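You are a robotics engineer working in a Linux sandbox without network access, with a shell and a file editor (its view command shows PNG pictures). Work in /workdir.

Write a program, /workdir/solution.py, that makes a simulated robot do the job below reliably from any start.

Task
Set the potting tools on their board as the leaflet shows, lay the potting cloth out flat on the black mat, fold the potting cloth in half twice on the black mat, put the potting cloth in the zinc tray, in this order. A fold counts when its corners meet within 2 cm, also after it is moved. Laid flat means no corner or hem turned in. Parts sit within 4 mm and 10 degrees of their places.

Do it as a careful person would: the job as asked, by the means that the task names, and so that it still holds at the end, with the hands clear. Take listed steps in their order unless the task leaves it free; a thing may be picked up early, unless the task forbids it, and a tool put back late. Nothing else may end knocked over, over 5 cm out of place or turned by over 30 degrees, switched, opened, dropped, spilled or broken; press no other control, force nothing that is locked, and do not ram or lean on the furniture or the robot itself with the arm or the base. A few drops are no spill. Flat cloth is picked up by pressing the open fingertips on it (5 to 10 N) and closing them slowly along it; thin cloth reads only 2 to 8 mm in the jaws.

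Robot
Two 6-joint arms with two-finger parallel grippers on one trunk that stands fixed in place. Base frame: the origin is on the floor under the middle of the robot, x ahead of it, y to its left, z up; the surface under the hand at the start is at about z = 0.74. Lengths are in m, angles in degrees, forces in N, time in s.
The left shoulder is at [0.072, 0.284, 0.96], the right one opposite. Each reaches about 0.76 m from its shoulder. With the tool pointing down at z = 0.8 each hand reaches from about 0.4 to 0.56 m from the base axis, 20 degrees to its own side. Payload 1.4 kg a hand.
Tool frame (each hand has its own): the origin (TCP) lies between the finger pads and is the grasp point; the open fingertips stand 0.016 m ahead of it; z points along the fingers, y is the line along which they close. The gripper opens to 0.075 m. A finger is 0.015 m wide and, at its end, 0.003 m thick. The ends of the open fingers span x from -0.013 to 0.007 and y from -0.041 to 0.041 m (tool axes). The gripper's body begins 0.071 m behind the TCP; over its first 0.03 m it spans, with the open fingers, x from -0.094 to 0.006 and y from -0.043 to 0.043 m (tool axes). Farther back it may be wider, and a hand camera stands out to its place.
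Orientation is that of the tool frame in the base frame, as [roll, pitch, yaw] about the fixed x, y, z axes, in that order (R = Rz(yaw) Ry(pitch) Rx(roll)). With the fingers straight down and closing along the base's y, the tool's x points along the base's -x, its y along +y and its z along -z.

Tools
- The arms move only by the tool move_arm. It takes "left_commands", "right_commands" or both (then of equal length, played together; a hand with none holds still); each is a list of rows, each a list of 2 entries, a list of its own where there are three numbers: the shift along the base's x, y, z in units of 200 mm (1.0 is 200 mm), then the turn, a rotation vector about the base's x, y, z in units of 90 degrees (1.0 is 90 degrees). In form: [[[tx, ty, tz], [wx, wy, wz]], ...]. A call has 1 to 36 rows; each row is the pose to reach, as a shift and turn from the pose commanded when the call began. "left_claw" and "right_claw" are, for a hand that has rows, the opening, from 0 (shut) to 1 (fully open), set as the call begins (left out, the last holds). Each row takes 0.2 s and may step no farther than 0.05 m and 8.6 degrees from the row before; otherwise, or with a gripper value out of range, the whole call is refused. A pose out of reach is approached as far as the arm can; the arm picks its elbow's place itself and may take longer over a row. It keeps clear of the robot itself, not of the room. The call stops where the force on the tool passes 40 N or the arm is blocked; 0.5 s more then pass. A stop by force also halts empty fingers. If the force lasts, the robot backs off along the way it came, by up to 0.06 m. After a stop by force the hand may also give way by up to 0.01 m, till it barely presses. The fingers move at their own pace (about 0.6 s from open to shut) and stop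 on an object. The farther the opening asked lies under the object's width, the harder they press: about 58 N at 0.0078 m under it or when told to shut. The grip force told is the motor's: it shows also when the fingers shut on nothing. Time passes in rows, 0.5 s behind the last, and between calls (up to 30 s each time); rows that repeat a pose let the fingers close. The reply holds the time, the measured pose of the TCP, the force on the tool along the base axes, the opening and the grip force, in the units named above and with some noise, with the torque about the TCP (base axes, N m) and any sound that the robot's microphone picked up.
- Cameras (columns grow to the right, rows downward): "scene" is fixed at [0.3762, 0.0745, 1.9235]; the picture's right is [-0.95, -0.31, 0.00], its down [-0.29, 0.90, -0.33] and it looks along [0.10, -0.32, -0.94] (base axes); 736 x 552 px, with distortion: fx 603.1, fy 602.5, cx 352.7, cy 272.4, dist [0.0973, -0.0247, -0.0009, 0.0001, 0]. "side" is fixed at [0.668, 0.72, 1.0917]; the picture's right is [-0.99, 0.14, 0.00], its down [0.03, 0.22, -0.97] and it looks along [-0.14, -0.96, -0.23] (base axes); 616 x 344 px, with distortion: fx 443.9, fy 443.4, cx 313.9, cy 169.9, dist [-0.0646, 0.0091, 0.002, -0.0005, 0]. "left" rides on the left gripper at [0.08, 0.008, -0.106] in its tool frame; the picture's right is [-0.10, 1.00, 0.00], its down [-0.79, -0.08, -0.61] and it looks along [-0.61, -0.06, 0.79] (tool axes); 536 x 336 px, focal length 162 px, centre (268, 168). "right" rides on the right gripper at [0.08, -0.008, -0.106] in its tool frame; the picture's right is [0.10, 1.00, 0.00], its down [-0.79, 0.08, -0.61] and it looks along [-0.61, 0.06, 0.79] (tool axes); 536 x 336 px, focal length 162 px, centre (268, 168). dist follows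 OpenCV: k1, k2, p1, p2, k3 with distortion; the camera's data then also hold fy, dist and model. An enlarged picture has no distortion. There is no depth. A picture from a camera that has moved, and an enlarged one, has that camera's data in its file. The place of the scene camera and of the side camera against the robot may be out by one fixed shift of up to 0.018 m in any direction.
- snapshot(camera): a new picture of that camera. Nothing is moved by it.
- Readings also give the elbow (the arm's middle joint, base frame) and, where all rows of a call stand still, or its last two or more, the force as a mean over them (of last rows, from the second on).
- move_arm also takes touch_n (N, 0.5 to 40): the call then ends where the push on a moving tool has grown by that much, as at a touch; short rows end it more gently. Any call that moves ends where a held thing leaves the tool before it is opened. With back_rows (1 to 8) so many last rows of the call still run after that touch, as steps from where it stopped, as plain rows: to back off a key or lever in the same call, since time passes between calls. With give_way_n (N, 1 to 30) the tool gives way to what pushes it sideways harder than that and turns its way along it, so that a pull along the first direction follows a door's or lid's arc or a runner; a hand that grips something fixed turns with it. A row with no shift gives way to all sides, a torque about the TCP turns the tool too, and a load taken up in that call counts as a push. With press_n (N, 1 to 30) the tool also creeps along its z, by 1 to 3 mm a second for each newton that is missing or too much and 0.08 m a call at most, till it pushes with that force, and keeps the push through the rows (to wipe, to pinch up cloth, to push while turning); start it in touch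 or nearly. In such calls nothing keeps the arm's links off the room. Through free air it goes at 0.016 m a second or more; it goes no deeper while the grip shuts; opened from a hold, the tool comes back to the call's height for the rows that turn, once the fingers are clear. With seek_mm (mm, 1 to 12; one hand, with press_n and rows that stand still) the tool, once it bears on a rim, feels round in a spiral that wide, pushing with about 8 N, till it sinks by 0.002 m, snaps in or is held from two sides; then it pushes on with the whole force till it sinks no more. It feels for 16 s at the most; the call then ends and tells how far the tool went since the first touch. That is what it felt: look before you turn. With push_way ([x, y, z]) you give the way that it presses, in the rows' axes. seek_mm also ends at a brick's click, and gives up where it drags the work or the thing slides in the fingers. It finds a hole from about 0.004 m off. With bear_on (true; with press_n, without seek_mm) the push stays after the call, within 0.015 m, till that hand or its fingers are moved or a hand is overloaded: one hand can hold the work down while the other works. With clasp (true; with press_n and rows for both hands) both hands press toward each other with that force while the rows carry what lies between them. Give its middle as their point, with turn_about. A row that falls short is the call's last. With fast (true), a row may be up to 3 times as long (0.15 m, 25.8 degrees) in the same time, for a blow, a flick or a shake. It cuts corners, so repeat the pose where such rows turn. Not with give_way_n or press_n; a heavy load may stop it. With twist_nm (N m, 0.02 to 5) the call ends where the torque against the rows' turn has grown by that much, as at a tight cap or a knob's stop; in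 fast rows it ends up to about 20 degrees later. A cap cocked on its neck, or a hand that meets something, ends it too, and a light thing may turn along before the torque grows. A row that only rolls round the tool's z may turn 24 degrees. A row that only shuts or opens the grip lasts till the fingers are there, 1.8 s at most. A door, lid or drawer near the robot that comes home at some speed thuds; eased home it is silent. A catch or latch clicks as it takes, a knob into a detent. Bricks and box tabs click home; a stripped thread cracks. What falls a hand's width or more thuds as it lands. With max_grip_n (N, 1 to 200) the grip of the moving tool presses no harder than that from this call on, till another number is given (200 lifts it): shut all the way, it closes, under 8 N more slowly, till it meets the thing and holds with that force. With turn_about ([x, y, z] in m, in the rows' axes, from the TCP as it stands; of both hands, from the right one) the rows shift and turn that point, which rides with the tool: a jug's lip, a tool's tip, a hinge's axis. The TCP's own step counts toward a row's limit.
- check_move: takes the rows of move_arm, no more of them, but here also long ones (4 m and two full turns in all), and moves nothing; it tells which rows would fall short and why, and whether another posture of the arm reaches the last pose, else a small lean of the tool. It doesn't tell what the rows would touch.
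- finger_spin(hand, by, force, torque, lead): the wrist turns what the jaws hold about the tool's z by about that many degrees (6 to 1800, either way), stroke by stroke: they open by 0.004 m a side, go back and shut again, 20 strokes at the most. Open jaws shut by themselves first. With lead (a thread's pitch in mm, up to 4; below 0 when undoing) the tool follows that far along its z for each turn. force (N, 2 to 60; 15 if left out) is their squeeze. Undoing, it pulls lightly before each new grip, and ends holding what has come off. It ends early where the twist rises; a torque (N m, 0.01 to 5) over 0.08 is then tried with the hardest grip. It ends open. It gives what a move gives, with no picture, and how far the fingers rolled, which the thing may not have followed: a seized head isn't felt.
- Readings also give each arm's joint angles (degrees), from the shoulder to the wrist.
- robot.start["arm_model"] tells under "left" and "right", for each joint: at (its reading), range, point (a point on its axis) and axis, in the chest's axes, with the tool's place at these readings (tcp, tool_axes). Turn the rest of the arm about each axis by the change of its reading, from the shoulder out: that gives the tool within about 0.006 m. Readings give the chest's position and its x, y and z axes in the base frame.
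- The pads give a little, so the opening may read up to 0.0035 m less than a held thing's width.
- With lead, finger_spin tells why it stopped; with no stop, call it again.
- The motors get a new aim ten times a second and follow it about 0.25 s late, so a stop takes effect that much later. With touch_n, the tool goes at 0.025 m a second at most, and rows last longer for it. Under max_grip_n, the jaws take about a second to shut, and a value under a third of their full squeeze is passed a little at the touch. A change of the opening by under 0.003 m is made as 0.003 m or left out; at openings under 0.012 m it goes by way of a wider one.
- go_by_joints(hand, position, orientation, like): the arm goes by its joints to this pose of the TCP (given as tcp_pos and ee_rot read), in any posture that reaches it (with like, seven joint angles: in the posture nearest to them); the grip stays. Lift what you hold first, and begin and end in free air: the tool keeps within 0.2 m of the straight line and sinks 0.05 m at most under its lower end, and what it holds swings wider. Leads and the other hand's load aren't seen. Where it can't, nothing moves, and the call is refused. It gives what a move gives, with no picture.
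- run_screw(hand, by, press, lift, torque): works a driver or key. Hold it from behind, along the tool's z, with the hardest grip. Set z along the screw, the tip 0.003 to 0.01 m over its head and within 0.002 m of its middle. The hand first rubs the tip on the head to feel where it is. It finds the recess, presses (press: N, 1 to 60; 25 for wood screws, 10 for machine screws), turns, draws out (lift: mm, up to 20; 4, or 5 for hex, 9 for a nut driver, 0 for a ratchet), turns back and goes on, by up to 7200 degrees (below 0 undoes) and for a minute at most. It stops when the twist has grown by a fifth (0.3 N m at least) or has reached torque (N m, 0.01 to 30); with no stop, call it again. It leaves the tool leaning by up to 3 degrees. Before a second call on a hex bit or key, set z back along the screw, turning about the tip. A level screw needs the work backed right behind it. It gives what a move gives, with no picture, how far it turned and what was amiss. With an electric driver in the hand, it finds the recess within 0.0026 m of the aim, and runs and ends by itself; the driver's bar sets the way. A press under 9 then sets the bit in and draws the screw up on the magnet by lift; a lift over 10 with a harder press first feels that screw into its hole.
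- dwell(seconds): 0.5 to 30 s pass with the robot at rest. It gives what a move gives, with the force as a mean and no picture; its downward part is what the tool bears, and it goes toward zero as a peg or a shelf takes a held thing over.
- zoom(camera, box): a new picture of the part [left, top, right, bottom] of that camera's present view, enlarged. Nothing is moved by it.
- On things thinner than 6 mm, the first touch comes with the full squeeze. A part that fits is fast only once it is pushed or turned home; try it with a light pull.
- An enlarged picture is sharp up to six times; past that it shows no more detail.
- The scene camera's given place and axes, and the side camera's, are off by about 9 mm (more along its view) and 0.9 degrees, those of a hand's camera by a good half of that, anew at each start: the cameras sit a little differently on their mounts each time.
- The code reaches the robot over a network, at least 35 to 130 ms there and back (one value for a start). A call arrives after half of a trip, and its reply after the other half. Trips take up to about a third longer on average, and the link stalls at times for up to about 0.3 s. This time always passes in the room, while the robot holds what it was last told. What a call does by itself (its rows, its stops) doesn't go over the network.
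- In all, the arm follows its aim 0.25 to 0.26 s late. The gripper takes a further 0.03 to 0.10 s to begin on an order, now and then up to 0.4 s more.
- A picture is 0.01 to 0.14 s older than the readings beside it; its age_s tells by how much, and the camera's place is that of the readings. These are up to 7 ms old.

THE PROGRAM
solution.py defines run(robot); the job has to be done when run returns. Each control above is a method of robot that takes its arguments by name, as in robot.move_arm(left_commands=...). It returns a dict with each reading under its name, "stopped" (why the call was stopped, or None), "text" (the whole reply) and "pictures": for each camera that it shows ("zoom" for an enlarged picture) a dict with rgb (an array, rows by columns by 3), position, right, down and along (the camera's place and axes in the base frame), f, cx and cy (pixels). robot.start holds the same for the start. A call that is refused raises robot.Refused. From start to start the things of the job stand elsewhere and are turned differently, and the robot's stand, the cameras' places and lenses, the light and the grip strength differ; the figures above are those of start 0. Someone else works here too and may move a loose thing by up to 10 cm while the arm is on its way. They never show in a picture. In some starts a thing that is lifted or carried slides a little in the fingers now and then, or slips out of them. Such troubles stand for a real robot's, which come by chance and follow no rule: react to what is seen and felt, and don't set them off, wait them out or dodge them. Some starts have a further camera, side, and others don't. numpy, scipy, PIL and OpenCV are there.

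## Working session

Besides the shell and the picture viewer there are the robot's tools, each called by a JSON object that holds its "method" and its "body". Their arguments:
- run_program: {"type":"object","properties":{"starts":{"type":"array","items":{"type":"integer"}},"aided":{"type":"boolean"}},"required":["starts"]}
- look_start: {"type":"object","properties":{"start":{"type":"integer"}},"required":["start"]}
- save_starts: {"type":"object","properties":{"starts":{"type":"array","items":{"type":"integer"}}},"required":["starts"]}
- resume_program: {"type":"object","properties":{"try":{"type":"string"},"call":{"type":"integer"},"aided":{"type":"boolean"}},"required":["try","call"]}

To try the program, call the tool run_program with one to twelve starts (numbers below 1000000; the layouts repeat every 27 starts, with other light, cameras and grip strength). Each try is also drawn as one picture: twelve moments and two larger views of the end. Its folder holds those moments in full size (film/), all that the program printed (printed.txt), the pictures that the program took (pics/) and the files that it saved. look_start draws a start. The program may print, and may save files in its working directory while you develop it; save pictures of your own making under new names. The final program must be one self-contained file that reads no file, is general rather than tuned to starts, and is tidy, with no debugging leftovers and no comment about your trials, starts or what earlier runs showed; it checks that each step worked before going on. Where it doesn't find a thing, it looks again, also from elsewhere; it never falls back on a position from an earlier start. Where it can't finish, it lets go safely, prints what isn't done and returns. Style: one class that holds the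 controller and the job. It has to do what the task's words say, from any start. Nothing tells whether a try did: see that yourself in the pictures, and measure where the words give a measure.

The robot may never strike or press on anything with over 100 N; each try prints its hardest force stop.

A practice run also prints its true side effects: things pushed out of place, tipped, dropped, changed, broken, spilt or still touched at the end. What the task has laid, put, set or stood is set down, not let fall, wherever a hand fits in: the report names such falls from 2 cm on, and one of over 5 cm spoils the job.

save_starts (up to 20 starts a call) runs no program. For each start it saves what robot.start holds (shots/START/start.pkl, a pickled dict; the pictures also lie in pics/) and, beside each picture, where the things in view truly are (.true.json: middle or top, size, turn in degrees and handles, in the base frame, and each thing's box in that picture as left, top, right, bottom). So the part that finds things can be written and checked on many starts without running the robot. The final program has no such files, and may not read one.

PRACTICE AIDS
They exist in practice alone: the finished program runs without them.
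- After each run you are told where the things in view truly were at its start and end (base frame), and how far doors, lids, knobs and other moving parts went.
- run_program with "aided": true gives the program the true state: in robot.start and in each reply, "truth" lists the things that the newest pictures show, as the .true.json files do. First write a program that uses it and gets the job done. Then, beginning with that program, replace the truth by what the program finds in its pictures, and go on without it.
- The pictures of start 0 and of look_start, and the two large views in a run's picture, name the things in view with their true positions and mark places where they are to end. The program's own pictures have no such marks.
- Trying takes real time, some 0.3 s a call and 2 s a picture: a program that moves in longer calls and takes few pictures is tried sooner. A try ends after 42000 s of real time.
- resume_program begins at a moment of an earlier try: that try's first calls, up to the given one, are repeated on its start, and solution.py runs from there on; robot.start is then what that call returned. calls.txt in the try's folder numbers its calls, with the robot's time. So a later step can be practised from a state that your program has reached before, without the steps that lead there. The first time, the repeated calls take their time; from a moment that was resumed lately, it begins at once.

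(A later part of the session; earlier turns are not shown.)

```bash
cd /workdir; for s in 10 19 21 24 25; do echo "== $s"; grep -E "^(FOLD|   fold|   laid|   hems|PACKET|TRAYED|UNDONE|CRASH|CHECKPOINT)" runs/045_start$s/dev.txt | cut -c1-210; done
```

```text
== 10
CHECKPOINT items call 505 clock 743.7
CHECKPOINT flat call 1115 clock 1852.2
   fold: grip 89 mid [0.39  0.192] way 179 [0.1 0.2 5.6] tilt [23, 31]
   hems moved [ -4. -11. -22.  24.]
CHECKPOINT flat call 1171 clock 1936.5
   fold: grip 90 mid [0.39  0.192] way -179 [0.  0.1 5.8] tilt [23, 31]
   hems moved [ 22. -23. -19.  22.]
   laid {'01': [-2, -1, -1], '23': [0, 2, 2]}
FOLD 034_fold1 share 0.508 {'01': [-2, -1, -1], '23': [1, 2, 2]} top 0.751 t 1984 n 1201
CHECKPOINT fold1 call 1204 clock 1985.9
CHECKPOINT strip call 1232 clock 2034.8
   fold: grip 48 mid [0.404 0.15 ] way -41 [0.7 0.4 3.8] tilt [15, 0]
   hems moved [-26. -25.  16.  17.]
   laid {'01': [-22, 6, -1], '02': [-27, 16, 0], '03': [-28, 16, 1], '12': [-5, 10, 1], '13': [-6, 10, 2], '23': [-1, 0, 1]}
FOLD 043_fold2 share 0.259 {'01': [-22, 5, -1], '02': [-27, 15, 0], '03': [-29, 15, 2], '12': [-5, 10, 1], '13': [-7, 10, 3], '23': [-2, 0, 2]} top 0.763 t 2086 n 1261
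CHECKPOINT fold2 call 1264 clock 2088.5
PACKET 044_packet share 0.263 [191, 195, 194, 190] swing 11 {'01': [-22, 5, -1], '02': [-27, 15, 0], '03': [-29, 15, 2], '12': [-5, 10, 1], '13': [-7, 10, 3], '23': [-2, 0, 2]}
   laid {'01': [-21, 6, 0], '02': [-29, 9, 1], '03': [-31, 8, 3], '12': [-8, 3, 1], '13': [-10, 2, 3], '23': [-2, -1, 2]}
TRAYED 046_tray share 0.260 margin 7 {'01': [-21, 6, 0], '02': [-29, 9, 1], '03': [-30, 8, 3], '12': [-8, 3, 1], '13': [-9, 2, 3], '23': [-1, -1, 2]} t 2116 n 1280
TRAYED 047_tray share 0.261 margin 31 {'01': [-16, 14, 0], '02': [-22, 21, 1], '03': [-24, 20, 3], '12': [-6, 7, 1], '13': [-8, 6, 3], '23': [-2, -1, 2]} t 2136 n 1293
UNDONE []
== 19
CHECKPOINT items call 552 clock 878.1
CHECKPOINT flat call 1407 clock 2387.7
   fold: grip 94 mid [0.427 0.024] way -175 [0.  0.2 5.6] tilt [31, 31]
   hems moved [-24. -22.  22.  20.]
   laid {'03': [-7, -14, 25], '12': [2, -2, 2]}
FOLD 037_fold1 share 0.512 {'03': [-7, -14, 24], '12': [2, -2, 1]} top 0.767 t 2435 n 1437
CHECKPOINT fold1 call 1440 clock 2437.5
CHECKPOINT strip call 1493 clock 2539.8
   fold: grip 71 mid [0.413 0.024] way -18 [0.7 0.5 3.4] tilt [7, 0]
   hems moved [ 20. -19. -21.  21.]
   laid {'01': [2, -4, -1], '02': [14, -3, 0], '03': [4, -13, 28], '12': [12, 1, 1], '13': [2, -9, 29], '23': [-10, -10, 28]}
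FOLD 048_fold2 share 0.259 {'01': [2, -4, -1], '02': [13, -2, -1], '03': [4, -13, 28], '12': [11, 2, 0], '13': [2, -9, 29], '23': [-9, -11, 29]} top 0.772 t 2591 n 1520
CHECKPOINT fold2 call 1523 clock 2593.3
PACKET 049_packet share 0.263 [190, 190, 195, 193] swing -9 {'01': [2, -4, -1], '02': [13, -2, -1], '03': [4, -13, 28], '12': [11, 2, 0], '13': [2, -9, 29], '23': [-9, -11, 29]}
   laid {'01': [3, 0, -1], '02': [15, 0, -1], '03': [7, -16, 28], '12': [12, 0, 0], '13': [4, -16, 29], '23': [-8, -16, 29]}
TRAYED 051_tray share 0.260 margin 42 {'01': [3, -1, -1], '02': [15, -1, -1], '03': [6, -16, 27], '12': [12, 0, 0], '13': [3, -15, 28], '23': [-9, -15, 28]} t 2625 n 1541
UNDONE []
== 21
CHECKPOINT items call 446 clock 684.2
CHECKPOINT flat call 650 clock 1031.1
   fold: grip 90 mid [0.401 0.188] way -179 [0.2 0.5 5.8] tilt [23, 31]
   hems moved [ 28. -18. -23.  22.]
   laid {'01': [-1, 4, 0], '23': [-2, -1, 9]}
FOLD 014_fold1 share 0.511 {'01': [-1, 4, 0], '23': [-2, 0, 9]} top 0.755 t 1086 n 688
CHECKPOINT fold1 call 691 clock 1087.3
CHECKPOINT strip call 719 clock 1133.0
   fold: grip 49 mid [0.415 0.146] way -40 [0.8 0.5 3.5] tilt [7, 0]
   hems moved [ 20.  22. -21. -35.]
   laid {'01': [-16, 0, 3], '02': [-3, -2, -8], '03': [25, -9, -8], '12': [13, -2, -11], '13': [41, -9, -11], '23': [28, -7, 0]}
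FOLD 023_fold2 share 0.260 {'01': [-17, 0, 3], '02': [-4, -2, -8], '03': [24, -9, -8], '12': [13, -2, -11], '13': [41, -9, -11], '23': [28, -7, 0]} top 0.777 t 1180 n 748
CHECKPOINT fold2 call 751 clock 1181.8
PACKET 024_packet share 0.265 [193, 205, 187, 190] swing 5 {'01': [-17, 0, 3], '02': [-4, -2, -8], '03': [24, -9, -8], '12': [13, -2, -11], '13': [41, -9, -11], '23': [28, -7, 0]}
   laid {'01': [-16, 2, 3], '02': [-3, 4, -8], '03': [22, 2, -8], '12': [13, 2, -11], '13': [38, 0, -11], '23': [25, -2, 0]}
TRAYED 026_tray share 0.270 margin -2 {'01': [-16, 2, 3], '02': [-3, 4, -8], '03': [22, 2, -8], '12': [13, 2, -11], '13': [38, 0, -11], '23': [25, -2, 0]} t 1210 n 769
TRAYED 027_tray share 0.270 margin 27 {'01': [-15, -4, 3], '02': [-4, 3, -8], '03': [19, 11, -8], '12': [11, 7, -11], '13': [34, 15, -11], '23': [23, 8, 0]} t 1230 n 783
UNDONE []
== 24
CHECKPOINT items call 693 clock 1010.9
CHECKPOINT flat call 864 clock 1280.5
   fold: grip 91 mid [0.4   0.135] way -178 [0.  0.  5.9] tilt [23, 31]
   hems moved [-21.  22.  21. -21.]
   laid {'01': [2, 2, 1], '23': [-3, -6, -1]}
FOLD 011_fold1 share 0.511 {'01': [2, 2, 1], '23': [-3, -6, -1]} top 0.75 t 1333 n 899
CHECKPOINT fold1 call 902 clock 1334.5
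CHECKPOINT strip call 933 clock 1392.4
   fold: grip 50 mid [0.414 0.107] way -39 [0.7 0.4 3.6] tilt [15, 0]
   hems moved [  8.  17. -23. -12.]
   laid {'01': [57, 66, 0], '02': [79, 55, 0], '03': [-10, -55, 0], '12': [22, -11, 0]}
FOLD 020_fold2 share 0.280 {'01': [56, 66, 0], '02': [78, 56, 0], '03': [-10, -55, 0], '12': [22, -10, 0]} top 0.783 t 1438 n 960
CHECKPOINT fold2 call 963 clock 1440.2
PACKET 021_packet share 0.285 [180, 173, 248, 223] swing 4 {'01': [56, 66, 0], '02': [78, 56, 0], '03': [-10, -55, 0], '12': [22, -10, 0]}
PACKET 023_packet share 0.287 [178, 177, 246, 221] swing 4 {'01': [57, 63, 0], '02': [79, 56, 0], '03': [-9, -55, 0], '12': [22, -7, 0]}
PACKET 025_packet share 0.288 [178, 179, 247, 220] swing 4 {'01': [59, 61, 0], '02': [80, 54, 0], '03': [-8, -56, 0], '12': [21, -7, 0]}
   laid {'01': [113, 26, -7], '03': [-6, 24, -9], '12': [44, 29, -2], '13': [-119, -2, -2]}
TRAYED 027_tray share 0.323 margin -6 {'01': [114, 26, -4], '03': [-5, 23, -6], '12': [43, 29, -2], '13': [-119, -3, -2]} t 1521 n 1009
TRAYED 028_tray share 0.321 margin 4 {'01': [112, -30, -4], '03': [6, 24, -6], '12': [50, 6, -2], '13': [-106, 54, -2]} t 1538 n 1020
TRAYED 029_tray share 0.319 margin 16 {'01': [104, -48, -5], '03': [9, 22, -7], '12': [51, -3, -2], '13': [-95, 70, -2]} t 1556 n 1033
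UNDONE []
== 25
CHECKPOINT items call 875 clock 1246.0
CHECKPOINT flat call 1349 clock 2005.9
   fold: grip 87 mid [0.39  0.247] way 177 [0.  0.1 6.2] tilt [31, 30]
   hems moved [ 24.  20. -21. -19.]
   laid {'03': [0, 2, -2], '12': [0, -2, -2]}
FOLD 019_fold1 share 0.511 {'03': [0, 2, -2], '12': [0, -2, -2]} top 0.751 t 2052 n 1379
CHECKPOINT fold1 call 1382 clock 2053.6
CHECKPOINT strip call 1409 clock 2099.0
   fold: grip 48 mid [0.376 0.191] way -41 [0.8 0.6 3.7] tilt [7, 0]
   hems moved [ 18. -29. -27.  16.]
   laid {'01': [21, -11, -3], '02': [4, -1, -3], '03': [1, 3, -2], '12': [-17, 10, 0], '13': [-20, 14, 1], '23': [-3, 4, 1]}
FOLD 028_fold2 share 0.254 {'01': [21, -11, -3], '02': [3, -1, -3], '03': [1, 2, -2], '12': [-18, 10, 0], '13': [-20, 13, 1], '23': [-2, 3, 1]} top 0.764 t 2149 n 1439
CHECKPOINT fold2 call 1442 clock 2150.7
PACKET 029_packet share 0.260 [188, 193, 194, 189] swing 26 {'01': [21, -11, -3], '02': [3, -1, -3], '03': [1, 2, -2], '12': [-18, 10, 0], '13': [-20, 13, 1], '23': [-2, 3, 1]}
PACKET 030_packet share 0.260 [187, 194, 193, 190] swing 0 {'01': [23, -1, -3], '02': [3, 0, -3], '03': [0, 3, -2], '12': [-20, 1, 0], '13': [-23, 4, 1], '23': [-3, 3, 1]}
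   laid {'01': [19, 3, -5], '02': [1, 3, -5], '03': [-3, 3, -2], '12': [-18, 0, 0], '13': [-22, 0, 3], '23': [-4, 0, 3]}
TRAYED 032_tray share 0.256 margin 1 {'01': [19, 2, -4], '02': [1, 2, -4], '03': [-3, 3, -3], '12': [-18, 0, 0], '13': [-22, 1, 1], '23': [-4, 1, 1]} t 2203 n 1471
TRAYED 033_tray share 0.257 margin 28 {'01': [18, -5, -4], '02': [2, 3, -4], '03': [-1, 5, -2], '12': [-16, 8, 0], '13': [-19, 10, 2], '23': [-3, 2, 2]} t 2225 n 1484
UNDONE []
```

```bash
cd /workdir && for s in 18 29 31; do echo "== $s"; grep -E "^(FOLD|   fold|   hems|UNDONE|CRASH|CHECKPOINT|   \[stop|   \[short)" runs/045_start$s/dev.txt | cut -c1-200 | awk '!s[substr($0,1,9)]++ || !/short/' ; done
```

```text
== 18
   [stop] 513 stopped in row 3 (right hand): the held thing left the tool; the comma
   [stop] 598 stopped in row 12 (left hand): the held thing left the tool; the comma
CHECKPOINT items call 689 clock 994.4
   [short] 708 proached as far as the arm can: row 6 (row 6: the arm would meet the other arm; short by 0.02 m and 2.0 degrees) right joints allow a turn about the tool's z of: [0.0, -20.0] chest posi
   [stop] 863 stopped in row 3 (right hand): the held thing left the tool; the comma
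   [stop] 878 stopped in row 3 (right hand): the held thing left the tool; the comma
   [stop] 4217 stopped in row 3 (right hand): the held thing left the tool; the comma
   [stop] 4287 stopped in row 3 (right hand): the held thing left the tool; the comma
   [stop] 4801 stopped in row 3 (right hand): the held thing left the tool; the comma
   [stop] 5516 stopped in row 3 (left hand): the held thing left the tool; the comman
CHECKPOINT flat call 5713 clock 9465.8
   fold: grip 87 mid [0.392 0.164] way 177 [0. 0. 6.] tilt [16, 31]
   hems moved [ 23. -16. -22.  19.]
FOLD 319_fold1 share 0.509 {'01': [0, 1, -2], '23': [1, -5, 1]} top 0.752 t 9511 n 5742
CHECKPOINT fold1 call 5745 clock 9512.8
CHECKPOINT strip call 5773 clock 9566.9
   fold: grip 45 mid [0.406 0.122] way -44 [0.8 0.5 3.5] tilt [7, 0]
   hems moved [-25. -23.  18.  19.]
FOLD 328_fold2 share 0.263 {'01': [-21, 12, 0], '02': [-19, 22, 2], '03': [-18, 20, 4], '12': [2, 10, 2], '13': [3, 8, 4], '23': [1, -2, 2]} top 0.765 t 9616 n 5801
CHECKPOINT fold2 call 5804 clock 9618.1
UNDONE []
== 29
   [short] 48 hed as far as the arm can: row 15 (row 15: the arm would meet the robot's body; short by 0.008 m and 5.0 degrees) right_tcp_pos: [0.0173, -0.5426, 0.9963] right_ee_rot: [-179.8, 10.1, 79
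CHECKPOINT items call 565 clock 913.8
   [stop] 1322 stopped in row 3 (right hand): the held thing left the tool; the comma
CHECKPOINT flat call 1784 clock 3071.5
   fold: grip 91 mid [0.437 0.139] way -178 [0.  0.2 6.4] tilt [23, 31]
   hems moved [ 22.  20. -21. -23.]
FOLD 067_fold1 share 0.516 {'03': [4, 4, -9], '12': [4, 4, -2]} top 0.754 t 3120 n 1814
CHECKPOINT fold1 call 1817 clock 3122.6
CHECKPOINT strip call 1846 clock 3174.5
   fold: grip 39 mid [0.423 0.153] way -50 [0.9 0.6 3.9] tilt [15, 7]
   hems moved [-25.  14.  11. -22.]
FOLD 076_fold2 share 0.274 {'01': [-41, -8, 0], '13': [-66, -48, 0], '23': [56, -2, -4]} top 0.779 t 3226 n 1874
CHECKPOINT fold2 call 1877 clock 3228.8
CHECKPOINT flat call 2298 clock 3900.6
   fold: grip 90 mid [0.451 0.139] way -179 [0.  0.1 6.7] tilt [23, 31]
   hems moved [ 21.  22. -22. -21.]
FOLD 105_fold1 share 0.515 {'03': [-2, -6, -2], '12': [2, -12, -10]} top 0.755 t 3948 n 2328
CHECKPOINT fold1 call 2331 clock 3950.4
CHECKPOINT strip call 2369 clock 4019.9
   fold: grip 55 mid [0.423 0.125] way -34 [0.7 0.4 3.4] tilt [7, 0]
   hems moved [ 21. -19. -15.   9.]
FOLD 115_fold2 share 0.300 {'01': [24, -46, -2], '02': [-34, -88, -2], '03': [-62, -97, -2], '12': [-58, -42, 0], '13': [-86, -51, 0], '23': [-28, -9, 0]} top 0.782 t 4065 n 2396
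CHECKPOINT fold2 call 2399 clock 4067.6
   [stop] 2802 stopped in row 3 (left hand): the held thing left the tool; the comman
CHECKPOINT flat call 3279 clock 5641.7
   fold: grip 90 mid [0.451 0.139] way -179 [0.  0.1 6.6] tilt [23, 31]
   hems moved [ 23.  22. -21. -20.]
FOLD 181_fold1 share 0.514 {'03': [-2, -6, 2], '12': [12, 5, -2]} top 0.759 t 5690 n 3309
CHECKPOINT fold1 call 3312 clock 5692.4
CHECKPOINT strip call 3355 clock 5769.7
   fold: grip 53 mid [0.409 0.139] way -36 [0.7 0.4 3.4] tilt [7, 0]
   hems moved [-22.  14.   9. -15.]
FOLD 191_fold2 share 0.301 {'01': [-25, -22, 0], '12': [-95, -31, 0], '13': [-35, -113, 0], '23': [60, -82, 0]} top 0.785 t 5823 n 3385
CHECKPOINT fold2 call 3388 clock 5825.2
UNDONE ['laying out and folding the cloth and putting it in the tray']
== 31
   [stop] 117 stopped in row 4 (right hand): the held thing left the tool; the comma
   [stop] 482 stopped in row 4 (right hand): the held thing left the tool; the comma
   [stop] 681 stopped in row 3 (right hand): the held thing left the tool; the comma
   [stop] 766 stopped in row 5 (left hand): the force on the tool passed its limit a
CHECKPOINT items call 816 clock 1190.5
   [stop] 868 stopped in row 3 (right hand): the held thing left the tool; the comma
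   [stop] 876 stopped in row 4 (right hand): the force on the tool passed its limit 
   [stop] 887 stopped in row 19 (left hand): the held thing left the tool; the comma
   [stop] 928 stopped in row 3 (right hand): the held thing left the tool; the comma
   [stop] 1019 stopped in row 3 (right hand): the held thing left the tool; the comma
CHECKPOINT flat call 1215 clock 1859.9
   fold: grip 90 mid [0.468 0.097] way -179 [0.1 0.5 6.2] tilt [23, 31]
CHECKPOINT flat call 1456 clock 2264.9
   fold: grip 91 mid [0.454 0.083] way -178 [0.2 0.6 5.9] tilt [23, 23]
CHECKPOINT flat call 1491 clock 2329.7
   fold: grip 91 mid [0.454 0.083] way -178 [0.2 0.6 6. ] tilt [23, 23]
CHECKPOINT flat call 1503 clock 2353.7
   fold: grip 91 mid [0.454 0.083] way -178 [0.2 0.6 6. ] tilt [23, 23]
CHECKPOINT flat call 1515 clock 2378.0
   fold: grip 91 mid [0.454 0.083] way -178 [0.2 0.6 5.9] tilt [23, 23]
CHECKPOINT flat call 1527 clock 2402.2
   fold: grip 91 mid [0.454 0.083] way -178 [0.2 0.6 5.9] tilt [23, 23]
CHECKPOINT flat call 1539 clock 2426.4
   fold: grip 91 mid [0.454 0.083] way -178 [0.2 0.6 6. ] tilt [23, 23]
CHECKPOINT flat call 1551 clock 2450.8
   fold: grip 91 mid [0.454 0.083] way -178 [0.2 0.6 6. ] tilt [23, 23]
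CHECKPOINT flat call 1563 clock 2475.4
   fold: grip 91 mid [0.454 0.083] way -178 [0.2 0.6 5.9] tilt [23, 23]
CHECKPOINT flat call 1575 clock 2499.8
   fold: grip 91 mid [0.454 0.083] way -178 [0.2 0.6 6. ] tilt [23, 23]
CHECKPOINT flat call 1587 clock 2524.0
   fold: grip 91 mid [0.468 0.097] way -178 [0.2 0.6 6.2] tilt [23, 23]
CHECKPOINT flat call 1599 clock 2548.6
   fold: grip 91 mid [0.454 0.083] way -178 [0.2 0.6 5.9] tilt [23, 23]
CHECKPOINT flat call 1611 clock 2572.9
   fold: grip 91 mid [0.454 0.083] way -178 [0.2 0.6 5.9] tilt [23, 23]
CHECKPOINT flat call 1623 clock 2597.4
   fold: grip 91 mid [0.454 0.083] way -178 [0.2 0.6 5.9] tilt [23, 23]
CHECKPOINT flat call 1635 clock 2621.7
   fold: grip 91 mid [0.454 0.083] way -178 [0.2 0.6 6. ] tilt [23, 23]
CHECKPOINT flat call 1647 clock 2646.2
   fold: grip 91 mid [0.454 0.083] way -178 [0.2 0.6 6. ] tilt [23, 23]
UNDONE ['laying out and folding the cloth and putting it in the tray']
```

```bash
cd /workdir && cat vv.py; cat exp/clib.py | head -70; tail -3 runs/045_start21/dev.txt | cut -c1-400; ls -la --time-style=full-iso runs/045_start21/ck_* runs/045_start21/dev.txt runs/045_start*/film.png | awk '{print $7,$9}'
```

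```text
# montage of new-format v_ files: vv.py cols size files...
exec(open('dev.py').read())
import sys,pickle
from PIL import Image
def vload(f):
    d=pickle.load(open(f,'rb'));rgb=cv2.imdecode(d['rgb'],1);n=rgb.shape[0]
    unk=np.unpackbits(d['unk'])[:n*n].reshape(n,n)>0
    V=cloth_view(d['origin'],d['tones'].astype(np.float32),unk,d['origin']+n*PLAN_STEP/2)
    if V is None: V=NS(origin=d['origin'],share=0)
    V.rgb=rgb;V.d=d;V.tones=d['tones'].astype(np.float32);V.off=d['mat'][:2,3]-np.array(d['tmat']['top'][:2]) if d['tmat'] else np.zeros(2)
    V.C=np.array(d['truth']['own_corners']) if d['truth'] else None
    return V
if __name__=='__main__':
    cols,size=int(sys.argv[1]),int(sys.argv[2]);fs=sys.argv[3:];W=Image.new('RGB',(cols*size,-(-len(fs)//cols)*size))
    for i,f in enumerate(fs):
        V=vload(f);im=np.clip(V.rgb*(200/np.percentile(V.rgb,98)),0,255).astype(np.uint8)[::-1];k=size/im.shape[0];im=cv2.resize(im,(size,size),interpolation=cv2.INTER_AREA if k<1 else cv2.INTER_CUBIC)
        if V.C is not None:
            for n,p in enumerate(V.C):
                q=(p[:2]+V.off-V.origin)/PLAN_STEP*k;q=(int(q[0]),int(size-q[1]));cv2.circle(im,q,2,[(255,0,0),(0,255,0),(0,160,255),(255,0,255)][n],-1)
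        cv2.putText(im,f.split('/')[-2][4:]+' '+f.split('/')[-1][2:-4],(4,14),0,.45,(255,255,0));W.paste(Image.fromarray(im),(i%cols*size,i//cols*size))
    W.save('tmp/m.png')
def draw_view(v,truth=None):
    im=np.ascontiguousarray(v.rgb[::-1]);H=im.shape[0]
    def px(p): q=(np.asarray(p)[:2]-v.origin)/PLAN_STEP;return int(q[0]),int(H-1-q[1])
    for c in v.corners:
        col=(0,255,0) if c.own>.5 else (255,128,0) if c.own>.1 else (0,128,255)
        for s in c.sides: cv2.line(im,px(c.tip),px(c.tip+.02*s),col,1)
    if truth is not None:
        for k,p in enumerate(truth): cv2.putText(im,str(k),px(p),0,.5,(0,255,255))
    for p in getattr(v,'marks',[]): cv2.circle(im,px(p),3,(255,0,255),-1)
    return im[60:-60,60:-60]
def true_corners(j): return np.array(j.robot.truth['potting cloth']['own_corners'])
def top(j,label=''):
    if not hasattr(j,'backdrop'): j.backdrop=None
    v=j.look_at_cloth();t=j.robot.truth['potting cloth'];C=true_corners(j)
    frame(draw_view(v,C),'%s %.2f %.2f'%(label,t['lies_open'],v.share))
    log(label,'corners',np.round(C*1e3).astype(int).tolist(),t['lies_open'],t['top_z'],'t %.0f'%j.reading['clock'],'n',j.robot.n)
    return v,C
def side(j,label='',name='side',box=None):
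    frame(j.picture(name,box).rgb,label)
    log(label,'corners',np.round(true_corners(j)*1e3).astype(int).tolist(),'tips',j.tip('left'),j.tip('right'),j.gap('left'),j.gap('right'))
def side_zoom(j,label,p,half=.08):
    c=camera_of(j.robot.snapshot(camera='side')['pictures']['side']);side(j,label,'side',box_round(c,box_corners(p,half),0))
def hem_pinch(j,h,tip,u,n,gap=.035,inset=.006,end=.009):
    for k in range(3):
        p=tip+u*(gap/2+end)+n*(inset+.003*k)
        T,c=j.pinch_pose(h,p,heading(u),gap,.1);ok=j.pinch(h,T,gap)
        log(h,'pinch cost %.1f'%c,'lean',round(np.degrees(np.arccos(-T[2,2]))),ok,j.gap(h),(j.pressed-apply(T,FINGERTIP))*1e3,(j.shut-apply(T,FINGERTIP))*1e3,(j.tip(h)-j.shut)*1e3)
        frame(j.picture(h,[188,90,348,190]).rgb,'lift')
        if ok: return True
        j.work_jaws([h],gap)
def dev_hang(j):
    j.robot.snapshot(camera='left');log('   hang',np.round(true_corners(j)*1e3).astype(int).tolist(),j.tip('left'),j.tip('right'))
def dev_end(j): pass
def tray_things(j):
    T=j.robot.truth;d={}
    for n,t in T.items():
        if 'size' in t and any(k in n for k in ('bottle','blower','tub','spool')): d[n]=[solid(pose(p=t['centre']),(0,0,t['size'][2]/2),t['size'][0]/2)]
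        elif 'mini' in n: d[n]=[solid(flat_pose(*t['centre'],math.radians(t['yaw'])),np.array(t['size'])/2)]
    return d
def keep_view(j,v,k):
    pickle.dump(dict(origin=v.origin,tones=v.tones.astype(np.float16),unk=v.unk,rgb=v.rgb,truth=j.robot.truth['potting cloth']),open('v_%s.pkl'%k,'wb'))
def times(j): log('real',{k:round(v) for k,v in j.robot.real.items()},'cpu %.0f'%time.process_time())
def near_view(j,p,label,half=.07):
    v=j.look_at_cloth('scene',np.asarray(p)[:2],half);frame(cv2.resize(v.rgb[::-1],None,fx=2,fy=2),label);return v
def nearest_hand(j,p,along,gap):
    o={h:j.pinch_pose(h,p[:2],along,gap) for h in HANDS};h=min(o,key=lambda h:o[h][1]+norm(p[:2]-SHOULDER[h][:2]));return h,o[h][0],o[h][1]
def misfit(j):
    C=true_corners(j);d={(a,b):round(norm(C[a]-C[b])*1e3) for a,b in itertools.combinations(range(4),2)};return {k:v for k,v in d.items() if v<90}
def sidepic(j,label,p,half=.2):
    if 'side' in j.gains:
        c=camera_of(j.robot.snapshot(camera='side')['pictures']['side']);frame(cv2.resize(j.picture('side',box_round(c,box_corners(p,half),0)).rgb,None,fx=.8,fy=.8),label)
def crease_fold(j,pts,along,L,ends,way,gap=.035,drag=.04,swing=0):
    axes={}
    for h,p in pts.items():
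        T,c=j.pinch_pose(h,p,along,gap,.05);log(h,'cost',c);j.travel(h,shifted(T,.06*UP),gap,still=0)
        ok=j.pinch(h,T,gap);axes[h]=T[:3,:3]
        if not ok: return
    j.carry({h:[np.r_[p,MAT_Z+L+.035]] for h,p in pts.items()},free=False)
    mid=np.r_[np.mean(list(pts.values()),0),MAT_Z+L/2];sidepic(j,'hang',mid);dev_hang(j)
    R=turn([0,0,swing])
    log('lay',j.carry({h:j.lay_route(ends[h],way,L,drag) for h in pts},{h:[R@axes[h]]*5 for h in pts},free=False));sidepic(j,'laid',mid);dev_hang(j)
    j.let_go(list(pts),gap);j.park();v,C=top(j,'fold');log(misfit(j));sidepic(j,'free',mid)
    return v,C
UNDONE []
END ['[ 1.2 -0.   1.2] 1 tilt 0', '[-0.1 -2.6  1.2] 1 tilt 0', '[-0.5 -0.   0.2] 0 tilt 0', '[ 0.4 -0.7  0.7] 2 tilt 0', '[ 0.5 -0.7  0.2] 0 tilt 0', '[ 1.3 -3.7  0.2] 0 tilt 0', '[ 1.8 -1.3  0.2] 1 tilt 0', '[ 2.7 -2.5 -0.8] 1 tilt 0', '[ 3.7 -0.1 -0.8] 0 tilt 0'] [-0.  0.  0.] [-0.003  0.003  0.   ] {'01': [-15, -4, 3], '02': [-4, 3, -8], '03': [19, 11, -8], '12': [11, 7, -11], '13': [34, 15, -1
real {'go_by_joints': 52, 'move_arm': 1070, 'snapshot': 39, 'zoom': 57, 'dwell': 3, 'move_armP': 244, 'check_move': 0} cpu 51
00:00:00.000000000 runs/045_start10/film.png
00:00:00.000000000 runs/045_start18/film.png
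00:00:00.000000000 runs/045_start19/film.png
08:56:39.169018546 runs/045_start21/ck_446.pkl
09:08:11.671614882 runs/045_start21/ck_650.pkl
09:09:56.175040439 runs/045_start21/ck_691.pkl
09:11:04.538659916 runs/045_start21/ck_719.pkl
09:12:39.504145441 runs/045_start21/ck_751.pkl
09:13:52.900538964 runs/045_start21/dev.txt
00:00:00.000000000 runs/045_start21/film.png
00:00:00.000000000 runs/045_start24/film.png
00:00:00.000000000 runs/045_start25/film.png
00:00:00.000000000 runs/045_start29/film.png
00:00:00.000000000 runs/045_start31/film.png
```

```bash
cd /workdir && grep -E "^(SMOOTH|ROUND)" runs/045_start18/dev.txt | cut -c1-215 | head -60
```

```text
ROUND 000_round share 0.18 {'left': '0.1', 'right': '0.1'} open 0.17 tshort [334, 275, 235, 167] z [21, 1, 1, 41] t 994 n 691
ROUND 001_round share 0.55 {'left': '1.0', 'right': '1.0'} open 0.55 tshort [312, 25, 63, 207] z [1, 2, 0, 22] t 1068 n 735
ROUND 002_round share 0.70 {'left': '1.0', 'right': '0.0'} open 0.70 tshort [189, 40, 85, 36] z [1, 2, 1, 1] t 1127 n 768
ROUND 003_round share 0.83 {'left': '0.3', 'right': '1.0'} open 0.84 tshort [8, 83, 162, 43] z [1, 1, 1, -1] t 1190 n 802
ROUND 004_round share 0.85 {'left': '1.0', 'right': '0.0'} open 0.84 tshort [53, 39, 172, 87] z [1, 1, 1, 1] t 1260 n 840
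ROUND 005_round share 0.72 {'left': '1.0', 'right': '1.0'} open 0.70 tshort [86, 24, 140, 11] z [5, 6, 16, 3] t 1362 n 903
SMOOTH 006_smooth share 0.959 flaw 36 astray 53 [2, 0, 13, 36] [0, 0, 8, 9] [14, 19, 12, 1] [23, 11] open 0.96 tshort [34, 43, 41, 11] z [2, 1, 15, 5] t 1427
SMOOTH 007_smooth share 0.982 flaw 34 astray 47 [3, 1, 1, 34] [0, 5, 5, 7] [13, 15, -4, 1] [16, 2] open 0.98 tshort [16, 39, 42, 10] z [8, 1, 14, 6] t 1442
SMOOTH 008_smooth share 0.983 flaw 33 astray 59 [2, 1, 1, 33] [0, 8, 5, 6] [6, 8, -1, 4] [16, -3] open 0.99 tshort [9, 41, 43, 5] z [9, 1, 15, 0] t 1466
SMOOTH 009_smooth share 0.989 flaw 34 astray 44 [2, 3, 1, 34] [0, 6, 5, 6] [5, 10, -4, 0] [15, -7] open 0.99 tshort [12, 39, 41, 5] z [7, 1, 14, 4] t 1483
SMOOTH 010_smooth share 0.987 flaw 33 astray 38 [2, 3, 0, 33] [0, 7, 5, 6] [5, 7, -1, 4] [16, -5] open 0.98 tshort [7, 40, 43, 5] z [8, 1, 15, 3] t 1508
SMOOTH 011_smooth share 0.981 flaw 32 astray 48 [3, 3, 1, 32] [1, 5, 4, 7] [-1, 12, 3, 2] [6, 5] open 0.98 tshort [14, 44, 40, 3] z [8, 1, 17, 4] t 1530
SMOOTH 012_smooth share 0.981 flaw 32 astray 33 [3, 1, 3, 32] [1, 6, 4, 7] [5, 3, -2, 8] [4, 7] open 0.99 tshort [6, 38, 44, 7] z [2, 1, 18, 3] t 1551
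ROUND 013_round share 0.98 {'left': '1.0', 'right': '1.0'} open 0.99 tshort [6, 38, 44, 7] z [2, 1, 18, 3] t 1551 n 1017
SMOOTH 014_smooth share 0.886 flaw 38 astray 46 [36, 4, 5, 38] [21, 0, 10, 17] [12, 31, 10, 20] [43, 9] open 0.88 tshort [42, 40, 91, 82] z [1, 1, 1, 0] t 1615
SMOOTH 015_smooth share 0.927 flaw 36 astray 84 [36, 3, 1, 34] [16, 4, 4, 14] [15, 15, 7, 19] [27, 12] open 0.93 tshort [18, 47, 74, 71] z [1, 1, 1, -1] t 1637
SMOOTH 016_smooth share 0.951 flaw 33 astray 28 [7, 4, 2, 33] [5, 4, 4, 8] [11, 14, 4, 10] [13, 15] open 0.95 tshort [17, 46, 51, 19] z [1, 1, 15, 1] t 1660
SMOOTH 017_smooth share 0.992 flaw 32 astray 32 [4, 3, 2, 32] [1, 5, 3, 6] [2, 7, 0, 4] [15, -4] open 1.00 tshort [9, 41, 41, 8] z [1, 1, 14, 1] t 1685
SMOOTH 018_smooth share 0.999 flaw 32 astray 9 [3, 2, 3, 32] [1, 5, 4, 5] [2, 8, -4, 2] [13, -7] open 0.98 tshort [10, 39, 40, 7] z [1, 1, 13, 1] t 1701
SMOOTH 019_smooth share 0.997 flaw 32 astray 27 [4, 3, 3, 32] [1, 4, 3, 5] [2, 6, -3, 4] [13, -6] open 0.99 tshort [8, 40, 42, 6] z [1, 1, 13, 1] t 1725
SMOOTH 020_smooth share 0.986 flaw 31 astray 55 [4, 2, 3, 31] [1, 5, 2, 6] [-1, 14, 2, -1] [5, 5] open 0.98 tshort [15, 44, 38, 3] z [1, 1, 8, 1] t 1748
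SMOOTH 021_smooth share 1.005 flaw 32 astray 24 [3, 3, 3, 32] [2, 4, 4, 5] [-2, 9, -5, -5] [6, -8] open 1.00 tshort [10, 40, 37, 3] z [1, 1, 8, 1] t 1764
ROUND 022_round share 1.00 {'left': '1.0', 'right': '1.0'} open 1.00 tshort [10, 40, 37, 3] z [1, 1, 8, 1] t 1764 n 1147
SMOOTH 023_smooth share 0.943 flaw 37 astray 59 [4, 13, 3, 37] [15, 5, 7, 9] [22, 36, -8, -7] [14, 18] open 0.95 tshort [36, 39, 38, 37] z [0, 1, 9, 20] t 1827
SMOOTH 024_smooth share 0.971 flaw 32 astray 65 [3, 25, 7, 32] [19, 1, 4, 5] [8, 3, 6, 0] [9, 2] open 0.97 tshort [16, 50, 39, 37] z [1, 1, 9, 23] t 1850
SMOOTH 025_smooth share 0.999 flaw 33 astray 20 [3, 4, 2, 33] [0, 2, 5, 5] [9, 9, -5, -3] [6, 0] open 1.00 tshort [13, 36, 37, 14] z [3, 1, 9, 18] t 1872
SMOOTH 026_smooth share 0.995 flaw 31 astray 8 [4, 4, 2, 31] [0, 0, 3, 5] [5, 6, 0, -3] [-2, 9] open 1.00 tshort [11, 41, 37, 12] z [6, 1, 9, 18] t 1893
SMOOTH 027_smooth share 1.003 flaw 31 astray 28 [4, 4, 2, 31] [0, 1, 4, 4] [4, 3, -2, -2] [0, 2] open 1.00 tshort [8, 39, 38, 11] z [7, 1, 9, 20] t 1916
SMOOTH 028_smooth share 1.005 flaw 32 astray 23 [3, 4, 2, 32] [0, 1, 5, 5] [5, 9, -5, -5] [2, 1] open 1.00 tshort [12, 36, 36, 11] z [3, 1, 9, 20] t 1931
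SMOOTH 029_smooth share 0.997 flaw 31 astray 35 [4, 8, 1, 31] [1, 1, 4, 5] [5, -2, 0, -1] [3, -2] open 1.00 tshort [8, 38, 37, 12] z [7, 1, 9, 20] t 1954
ROUND 030_round share 1.00 {'left': '1.0', 'right': '0.5'} open 1.00 tshort [8, 38, 37, 12] z [7, 1, 9, 20] t 1954 n 1255
SMOOTH 031_smooth share 0.944 flaw 51 astray 62 [3, 8, 2, 36] [2, 6, 7, 8] [11, 51, -3, -2] [31, 10] open 0.94 tshort [55, 42, 40, 16] z [0, 1, 10, 18] t 2016
SMOOTH 032_smooth share 0.994 flaw 32 astray 54 [3, 9, 2, 32] [0, 1, 4, 5] [8, 7, 1, 3] [15, -2] open 1.00 tshort [15, 39, 42, 13] z [-1, 1, 10, 18] t 2040
SMOOTH 033_smooth share 1.001 flaw 32 astray 42 [3, 3, 3, 32] [0, 0, 4, 5] [11, 12, -2, 0] [13, 1] open 1.00 tshort [17, 38, 39, 14] z [1, 1, 10, 20] t 2056
SMOOTH 034_smooth share 0.992 flaw 31 astray 27 [3, 4, 3, 31] [1, 0, 3, 5] [10, 10, 3, -1] [5, 11] open 0.98 tshort [16, 43, 38, 12] z [1, 1, 7, 19] t 2079
SMOOTH 035_smooth share 1.002 flaw 31 astray 56 [6, 5, 4, 31] [0, 0, 4, 5] [6, 6, -1, -1] [6, 2] open 1.00 tshort [13, 38, 39, 11] z [1, 1, 6, 21] t 2102
SMOOTH 036_smooth share 1.005 flaw 32 astray 9 [3, 3, 3, 32] [0, 0, 4, 5] [7, 12, -2, -3] [9, 1] open 0.98 tshort [17, 37, 38, 10] z [1, 1, 6, 20] t 2123
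SMOOTH 037_smooth share 0.997 flaw 31 astray 9 [3, 4, 3, 31] [0, 0, 3, 5] [8, 8, -2, 3] [4, 7] open 0.98 tshort [11, 38, 42, 11] z [1, 1, 6, 20] t 2142
ROUND 038_round share 1.00 {'left': '1.0', 'right': '0.8'} open 0.98 tshort [11, 38, 42, 11] z [1, 1, 6, 20] t 2142 n 1367
SMOOTH 039_smooth share 0.965 flaw 33 astray 48 [2, 3, 7, 33] [0, 2, 6, 6] [14, 17, 11, -2] [18, 10] open 0.97 tshort [33, 44, 38, 12] z [12, 1, 6, 15] t 2206
SMOOTH 040_smooth share 0.996 flaw 33 astray 45 [3, 4, 6, 33] [0, 6, 4, 6] [11, 8, -8, -2] [5, 1] open 1.00 tshort [16, 37, 38, 11] z [1, 1, 6, 16] t 2222
SMOOTH 041_smooth share 0.993 flaw 32 astray 55 [3, 4, 3, 32] [0, 7, 3, 5] [10, 9, -4, 0] [8, 3] open 1.00 tshort [15, 37, 40, 9] z [3, 1, 6, 17] t 2244
SMOOTH 042_smooth share 0.987 flaw 31 astray 82 [2, 3, 4, 31] [2, 5, 3, 6] [12, 8, 1, -1] [3, 11] open 0.99 tshort [14, 41, 38, 9] z [2, 1, 5, 13] t 2265
SMOOTH 043_smooth share 1.005 flaw 32 astray 33 [3, 4, 5, 32] [0, 5, 4, 5] [8, 7, -7, -3] [2, 1] open 1.00 tshort [15, 37, 37, 9] z [1, 1, 5, 19] t 2281
SMOOTH 044_smooth share 0.999 flaw 32 astray 62 [2, 4, 5, 32] [0, 6, 3, 5] [10, 4, -5, -1] [5, 1] open 1.00 tshort [14, 38, 38, 8] z [4, 1, 5, 19] t 2304
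ROUND 045_round share 1.00 {'left': '0.8', 'right': '0.7'} open 1.00 tshort [14, 38, 38, 8] z [4, 1, 5, 19] t 2304 n 1461
SMOOTH 046_smooth share 0.960 flaw 35 astray 55 [2, 7, 2, 34] [4, 8, 5, 6] [11, 35, -3, -4] [15, 14] open 0.96 tshort [38, 39, 38, 12] z [-1, 1, 5, 16] t 2367
SMOOTH 047_smooth share 0.998 flaw 33 astray 37 [3, 3, 5, 33] [0, 9, 4, 5] [10, 14, -9, -3] [6, 2] open 0.99 tshort [16, 37, 38, 9] z [1, 1, 5, 19] t 2385
SMOOTH 048_smooth share 0.997 flaw 32 astray 54 [2, 4, 4, 32] [0, 8, 3, 5] [10, 13, -5, -1] [8, 4] open 1.00 tshort [13, 38, 38, 9] z [-1, 1, 6, 20] t 2409
SMOOTH 049_smooth share 1.003 flaw 32 astray 18 [2, 4, 6, 32] [0, 8, 4, 5] [8, 12, -9, -3] [5, 1] open 1.00 tshort [15, 38, 38, 9] z [1, 1, 5, 19] t 2424
SMOOTH 050_smooth share 0.999 flaw 32 astray 7 [2, 3, 6, 32] [0, 7, 3, 5] [5, 11, -5, -3] [-1, 7] open 0.99 tshort [15, 41, 36, 7] z [1, 1, 5, 17] t 2445
SMOOTH 051_smooth share 1.002 flaw 32 astray 30 [3, 3, 5, 32] [0, 7, 3, 4] [7, 9, -6, -3] [2, 3] open 1.00 tshort [14, 38, 37, 7] z [1, 1, 4, 19] t 2468
SMOOTH 052_smooth share 1.005 flaw 32 astray 10 [3, 3, 6, 32] [0, 7, 3, 5] [5, 12, -8, -5] [2, 1] open 0.99 tshort [14, 37, 37, 5] z [1, 1, 4, 20] t 2488
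ROUND 053_round share 1.00 {'left': '0.7', 'right': '1.0'} open 0.99 tshort [14, 37, 37, 5] z [1, 1, 4, 20] t 2488 n 1570
SMOOTH 054_smooth share 0.943 flaw 36 astray 46 [35, 19, 10, 4] [10, 1, 8, 5] [6, 36, 5, -7] [12, 16] open 0.95 tshort [8, 40, 52, 58] z [9, 1, 15, -1] t 2554
SMOOTH 055_smooth share 0.997 flaw 31 astray 73 [31, 6, 2, 5] [6, 3, 6, 2] [3, -2, 3, -5] [-1, -1] open 1.00 tshort [8, 41, 41, 5] z [10, 1, 6, 8] t 2577
SMOOTH 056_smooth share 1.006 flaw 32 astray 22 [32, 3, 2, 4] [6, 1, 5, 2] [-4, 6, 3, -6] [-4, 3] open 1.00 tshort [8, 40, 39, 8] z [10, 1, 11, 8] t 2600
SMOOTH 057_smooth share 1.004 flaw 31 astray 56 [31, 2, 1, 4] [6, 2, 5, 2] [-1, 0, 3, -5] [-2, 0] open 1.00 tshort [8, 41, 38, 6] z [10, 1, 6, 17] t 2623
SMOOTH 058_smooth share 0.996 flaw 30 astray 36 [30, 3, 4, 4] [6, 3, 3, 1] [4, 3, 0, -4] [4, -2] open 0.98 tshort [3, 37, 43, 8] z [2, 1, 6, 6] t 2644
SMOOTH 059_smooth share 1.010 flaw 31 astray 13 [31, 3, 3, 5] [6, 3, 5, 2] [-4, 4, 0, -7] [-7, 2] open 1.00 tshort [4, 36, 38, 9] z [1, 1, 11, 8] t 2666
```

```bash
cd /workdir && cat src/e_cloth_vision.py
```

```text
# ---------------------------------------------------------------- seeing the cloth

CLOTH_SIDE = 0.376
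STRIPE_PERIOD, STRIPE_WIDTH, STRIPE_INSETS = 0.047, 0.003, (0.005, 0.027)
PLAN_STEP = 0.001
PINCH_GAP, FOLD_GAP, STROKE_GAP, HEM_INSET = 0.045, 0.05, 0.02, 0.014
FLAT_FLAW, STROKE_LAG = 0.007, 0.004
HALF_SIDE, FOLD_DRAG, FOLD_TILT, RIDGE = CLOTH_SIDE / 2, 0.03, 0.8, 0.024
TOW_GAP, TOW_HEIGHT = 0.036, 0.035
# The way of the fingertips as they lay down cloth that hangs from a crease: how far from their last place, and how high.
FOLD_ROUTE = ((0.24, 0.2), (0.22, 0.18), (0.14, 0.15), (0.105, 0.129), (0.065, 0.094), (0.02, 0.035), (0.0, 0.007))


def across(v):
    """The level vector a quarter turn to the left."""
    v = np.asarray(v, float)
    return np.stack([-v[..., 1], v[..., 0]], -1)


def map_value(ground, layer, points):
    i = np.clip(np.round((np.asarray(points)[..., :2] - ground.origin) / 0.01).astype(int), 0, len(layer) - 1)
    return layer[i[..., 0], i[..., 1]]


def plan_points(middle, half):
    ticks = np.arange(-half, half, PLAN_STEP)
    return np.stack(np.meshgrid(middle[0] + ticks, middle[1] + ticks), -1)


def plan_sample(view, layer, points):
    return sample(layer, (np.asarray(points)[..., :2] - view.origin) / PLAN_STEP)


def cloth_view(origin, tones, unknown, near=None):
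    """The cloth in a plan of colour tones: its mask, its outline (anticlockwise, every 2 mm) and its stripes."""
    smooth = cv2.GaussianBlur(tones, (0, 0), 1.0)
    warm = (smooth[..., 0] - smooth[..., 1] > 0.17) & (smooth[..., 0] > 0.035) & (smooth[..., 0] < 0.6) & ~unknown
    warm = cv2.morphologyEx(warm.astype(np.uint8), cv2.MORPH_OPEN, np.ones((5, 5), np.uint8))
    contours = cv2.findContours(cv2.morphologyEx(warm, cv2.MORPH_CLOSE, np.ones((3, 3), np.uint8)), cv2.RETR_EXTERNAL,
                                cv2.CHAIN_APPROX_NONE)[0]
    contours = [c for c in contours if cv2.contourArea(c) > 0.002 / PLAN_STEP ** 2]
    if not contours:
        return None
    contour = max(contours, key=lambda c: cv2.contourArea(c) if near is None
                  else cv2.pointPolygonTest(c, ((near - origin) / PLAN_STEP).tolist(), True))
    mask = cv2.fillPoly(np.zeros_like(warm), [contour], 1).astype(np.float32)
    line = ndimage.gaussian_filter1d(contour[:, 0].astype(float), 1.5, axis=0, mode="wrap")
    line = line if cv2.contourArea(contour, True) > 0 else line[::-1]
    run = np.r_[0, np.cumsum(np.linalg.norm(np.diff(line, axis=0, append=line[:1]), axis=1))]
    outline = np.stack([np.interp(np.arange(0, run[-1], 2.0), run[:-1], c, period=run[-1]) for c in line.T], 1)
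    view = NS(origin=np.asarray(origin), mask=mask, red=smooth[..., 0].copy(), bright=smooth[..., 2].copy(),
              outline=origin + outline * PLAN_STEP, share=float(mask.sum()) * (PLAN_STEP / CLOTH_SIDE) ** 2,
              middle=origin + np.argwhere(mask).mean(0)[::-1] * PLAN_STEP,
              depth=cv2.distanceTransform(mask.astype(np.uint8), cv2.DIST_L2, 5) * PLAN_STEP,
              unknown=cv2.dilate(unknown.astype(np.float32), np.ones((9, 9), np.uint8)))
    view.corners = outline_corners(view)
    return view


def stripe_match(view, tip, sides, size=0.046):
    """How well the stripes by a corner run as they do at one of the cloth's own corners, and that corner's insets."""
    ticks = np.arange(0.003, size, 0.0015)
    grid = tip + ticks[:, None, None] * sides[0] + ticks[None, :, None] * sides[1]
    inside = plan_sample(view, view.depth, grid) > 0.002
    if inside.mean() < 0.5:
        return 0.0, (0, 0)
    red = plan_sample(view, view.red, grid)[inside]
    red = unit(np.minimum(red, np.percentile(red, 92)) - np.minimum(red, np.percentile(red, 92)).mean())
    phases = np.add.outer(STRIPE_INSETS, np.linspace(-0.004, 0.004, 5)).ravel()
    off = (ticks - phases[:, None] + STRIPE_PERIOD / 2) % STRIPE_PERIOD - STRIPE_PERIOD / 2
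    stripes = np.exp(-0.5 * (off / STRIPE_WIDTH) ** 2)
    models = np.maximum(stripes[:, None, :, None], stripes[None, :, None, :])[:, :, inside]
    models = models - models.mean(2, keepdims=True)
    scores = models @ red / (np.linalg.norm(models, axis=2) + 1e-9)
    i, j = np.unravel_index(scores.argmax(), scores.shape)
    return float(scores[i, j]), (int(i >= 5), int(j >= 5))


def outline_corners(view):
    """The points of the outline that stick out, each rated as a corner of the cloth's own (0 to 1)."""
    P = view.outline
    ahead, behind = (np.roll(P, -s * 15, 0) - np.roll(P, -s * 2, 0) for s in (1, -1))
    opening = np.arctan2((across(ahead) * behind).sum(1), (ahead * behind).sum(1)) % (2 * math.pi)
    chord = np.linalg.norm(np.roll(P, -10, 0) - np.roll(P, 10, 0), axis=1) + (opening > 2.5)
    corners = []
    for i in np.flatnonzero((chord == ndimage.minimum_filter1d(chord, 17, mode="wrap")) & (opening < 2.4)):
        lines, bend = [], 0.0
        for s in (1, -1):
            arc = P[(i + s * np.arange(3, 20)) % len(P)]
            _, spread, axes = np.linalg.svd(arc - arc.mean(0))
            lines.append((arc.mean(0), axes[0] * np.sign(axes[0] @ (arc[-1] - arc[0]))))
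            bend = max(bend, spread[1] / math.sqrt(len(arc)))
        (a, u), (b, v) = lines
        angle = math.atan2(across(u) @ v, u @ v) % (2 * math.pi)
        tip = a + u * (across(v) @ (b - a)) / (across(v) @ u) if 0.5 < angle < 2.5 else P[i]
        blunt = float(np.linalg.norm(P - tip, axis=1).min())
        tip = tip if blunt < 0.008 else P[i]
        stripes, insets = stripe_match(view, tip, (u, v)) if 0.9 < angle < 2.2 else (0.0, (0, 0))
        own = (np.clip((stripes - 0.3) / 0.35, 0, 1) * np.clip(1.5 - abs(angle - math.pi / 2) / 0.4, 0, 1)
               * np.clip(1.6 - blunt / 0.006, 0, 1) * np.clip(1.6 - bend / 0.002, 0.2, 1))
        if not plan_sample(view, view.unknown, P[None, i:i + 1])[0, 0]:
            corners.append(NS(tip=tip, sides=(u, v), angle=angle, insets=insets, own=float(own), index=i, stripes=stripes, blunt=blunt, bend=bend))
    return corners


def grip_by_corner(view, corner, along, gap, play=0.5):
    """The place next to a corner where both fingertips, closing about along a heading, stand on the cloth."""
    places = corner.tip + box_grid((0, 0), (0.07, 0.07), 0.002)[:, :2]
    best = None
    for off in np.linspace(-play, play, 5):
        u = direction(along + off)
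        prints = np.array([a * (gap / 2 + 0.0015) * u + b * across(u) for a in (-1, 1) for b in (-0.006, 0.006)])
        margin = plan_sample(view, view.depth, places[:, None] + prints).min(1)
        cost = np.linalg.norm(places - corner.tip, axis=1) + 20 * np.maximum(0.005 - margin, 0) + 0.025 * abs(off)
        if best is None or cost.min() < best.cost:
            best = NS(point=places[cost.argmin()], along=along + off, cost=float(cost.min()))
    return best


def hem_between(view, a, b):
    """Whether the outline runs nearly straight from one corner to the other."""
    count, u = len(view.outline), unit(b.tip - a.tip)
    for start, end in ((a.index, b.index), (b.index, a.index)):
        arc = view.outline[(start + np.arange((end - start) % count + 1)) % count]
        if np.abs((arc - a.tip) @ across(u)).max() < 0.03:
            return True
    return False


def hem_corners(view):
    """Where the lines along the four sides of a roughly oblong outline meet, anticlockwise."""
    P = view.outline
    corners = cv2.boxPoints(cv2.minAreaRect((P * 1000).astype(np.float32))) / 1000.0
    corners = corners[np.argsort([heading(c - view.middle) for c in corners])]
    for scale in (0.02, 0.012, 0.007, 0.004, 0.003):
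        lines = []
        for a, b in zip(corners, np.roll(corners, -1, 0)):
            u = unit(b - a)
            along, inward = (P - a) @ u, (P - a) @ across(u)
            weight = (np.abs(along - norm(b - a) / 2) < norm(b - a) / 2 - 0.008) / (1 + (inward / scale) ** 2) + 1e-9
            slope, offset = np.polyfit(along, inward, 1, w=weight)
            lines.append((a + offset * across(u), u + slope * across(u)))
        corners = np.array([a + u * (across(v) @ (b - a)) / (across(v) @ u) for (a, u), (b, v) in zip(lines[-1:] + lines, lines)])
    return corners


def squareness(view):
    """The corners of an outspread cloth, how much is missing at each, and how much each side and diagonal is short."""
    corners = hem_corners(view)
    for corner in view.corners:
        k = np.linalg.norm(corners - corner.tip, axis=1).argmin()
        if corner.own > 0.5 and norm(corners[k] - corner.tip) < 0.02:
            corners[k] = corner.tip
    sides = np.roll(corners, -1, 0) - corners
    tree = cKDTree(view.outline)
    marks = corners[:, None] + np.linspace(0.1, 0.9, 25)[:, None] * sides[:, None]
    notches = (tree.query(marks)[0] * (plan_sample(view, view.mask, marks) < 0.5)).max(1)
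    found = NS(corners=corners, middle=corners.mean(0), missing=tree.query(corners)[0], notches=notches,
               short=CLOTH_SIDE - np.linalg.norm(sides, axis=1),
               slack=CLOTH_SIDE * math.sqrt(2) - np.linalg.norm(np.roll(corners, 2, 0) - corners, axis=1))
    found.flaw = max(found.missing.max(), notches.max(), np.abs(found.short).max(), 0.7 * found.slack.max(), 0.25 * (0.995 - view.share))
    return found


def inset_point(view, point, inward, inset):
    """The place this far inside the cloth's edge, on the line through a point near that edge."""
    line = point + np.outer(np.arange(-0.03, 0.03, 0.0005), inward)
    return line[(plan_sample(view, view.mask, line[None])[0] > 0.5).argmax()] + inset * inward


def oblong(view, closed):
    """The folded cloth's corners, anticlockwise from the edge that about faces a direction; its sides; and how far it is from a rectangle."""
    corners = hem_corners(view)
    corners = np.roll(corners, -int(np.argmax([across(unit(a - b)) @ closed for a, b in zip(corners, np.roll(corners, -1, 0))])), 0)
    sides = np.roll(corners, -1, 0) - corners
    marks = corners[:, None] + np.linspace(0.08, 0.92, 25)[:, None] * sides[:, None]
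    skew = abs(norm(corners[0] - corners[2]) - norm(corners[1] - corners[3]))
    return NS(corners=corners, middle=corners.mean(0), sides=np.linalg.norm(sides, axis=1), facing=across(unit(sides[2] - sides[0])),
              ragged=cKDTree(view.outline).query(marks)[0].max(1), skew=skew)


def towed(corners, point, by):
    """Where a flat thing with these corners goes when it is drawn at a point, and how far it turns."""
    swing, spread = 0.0, 0.28 * ((corners - corners.mean(0)) ** 2).sum(1).mean()
    for _ in range(5):
        arm = point - corners.mean(0)
        step = across(arm) @ by / 5 / (spread + arm @ arm)
        corners, point, swing = point + by / 5 + (corners - point) @ turn(step * UP)[:2, :2].T, point + by / 5, swing + step
    return corners, swing
```

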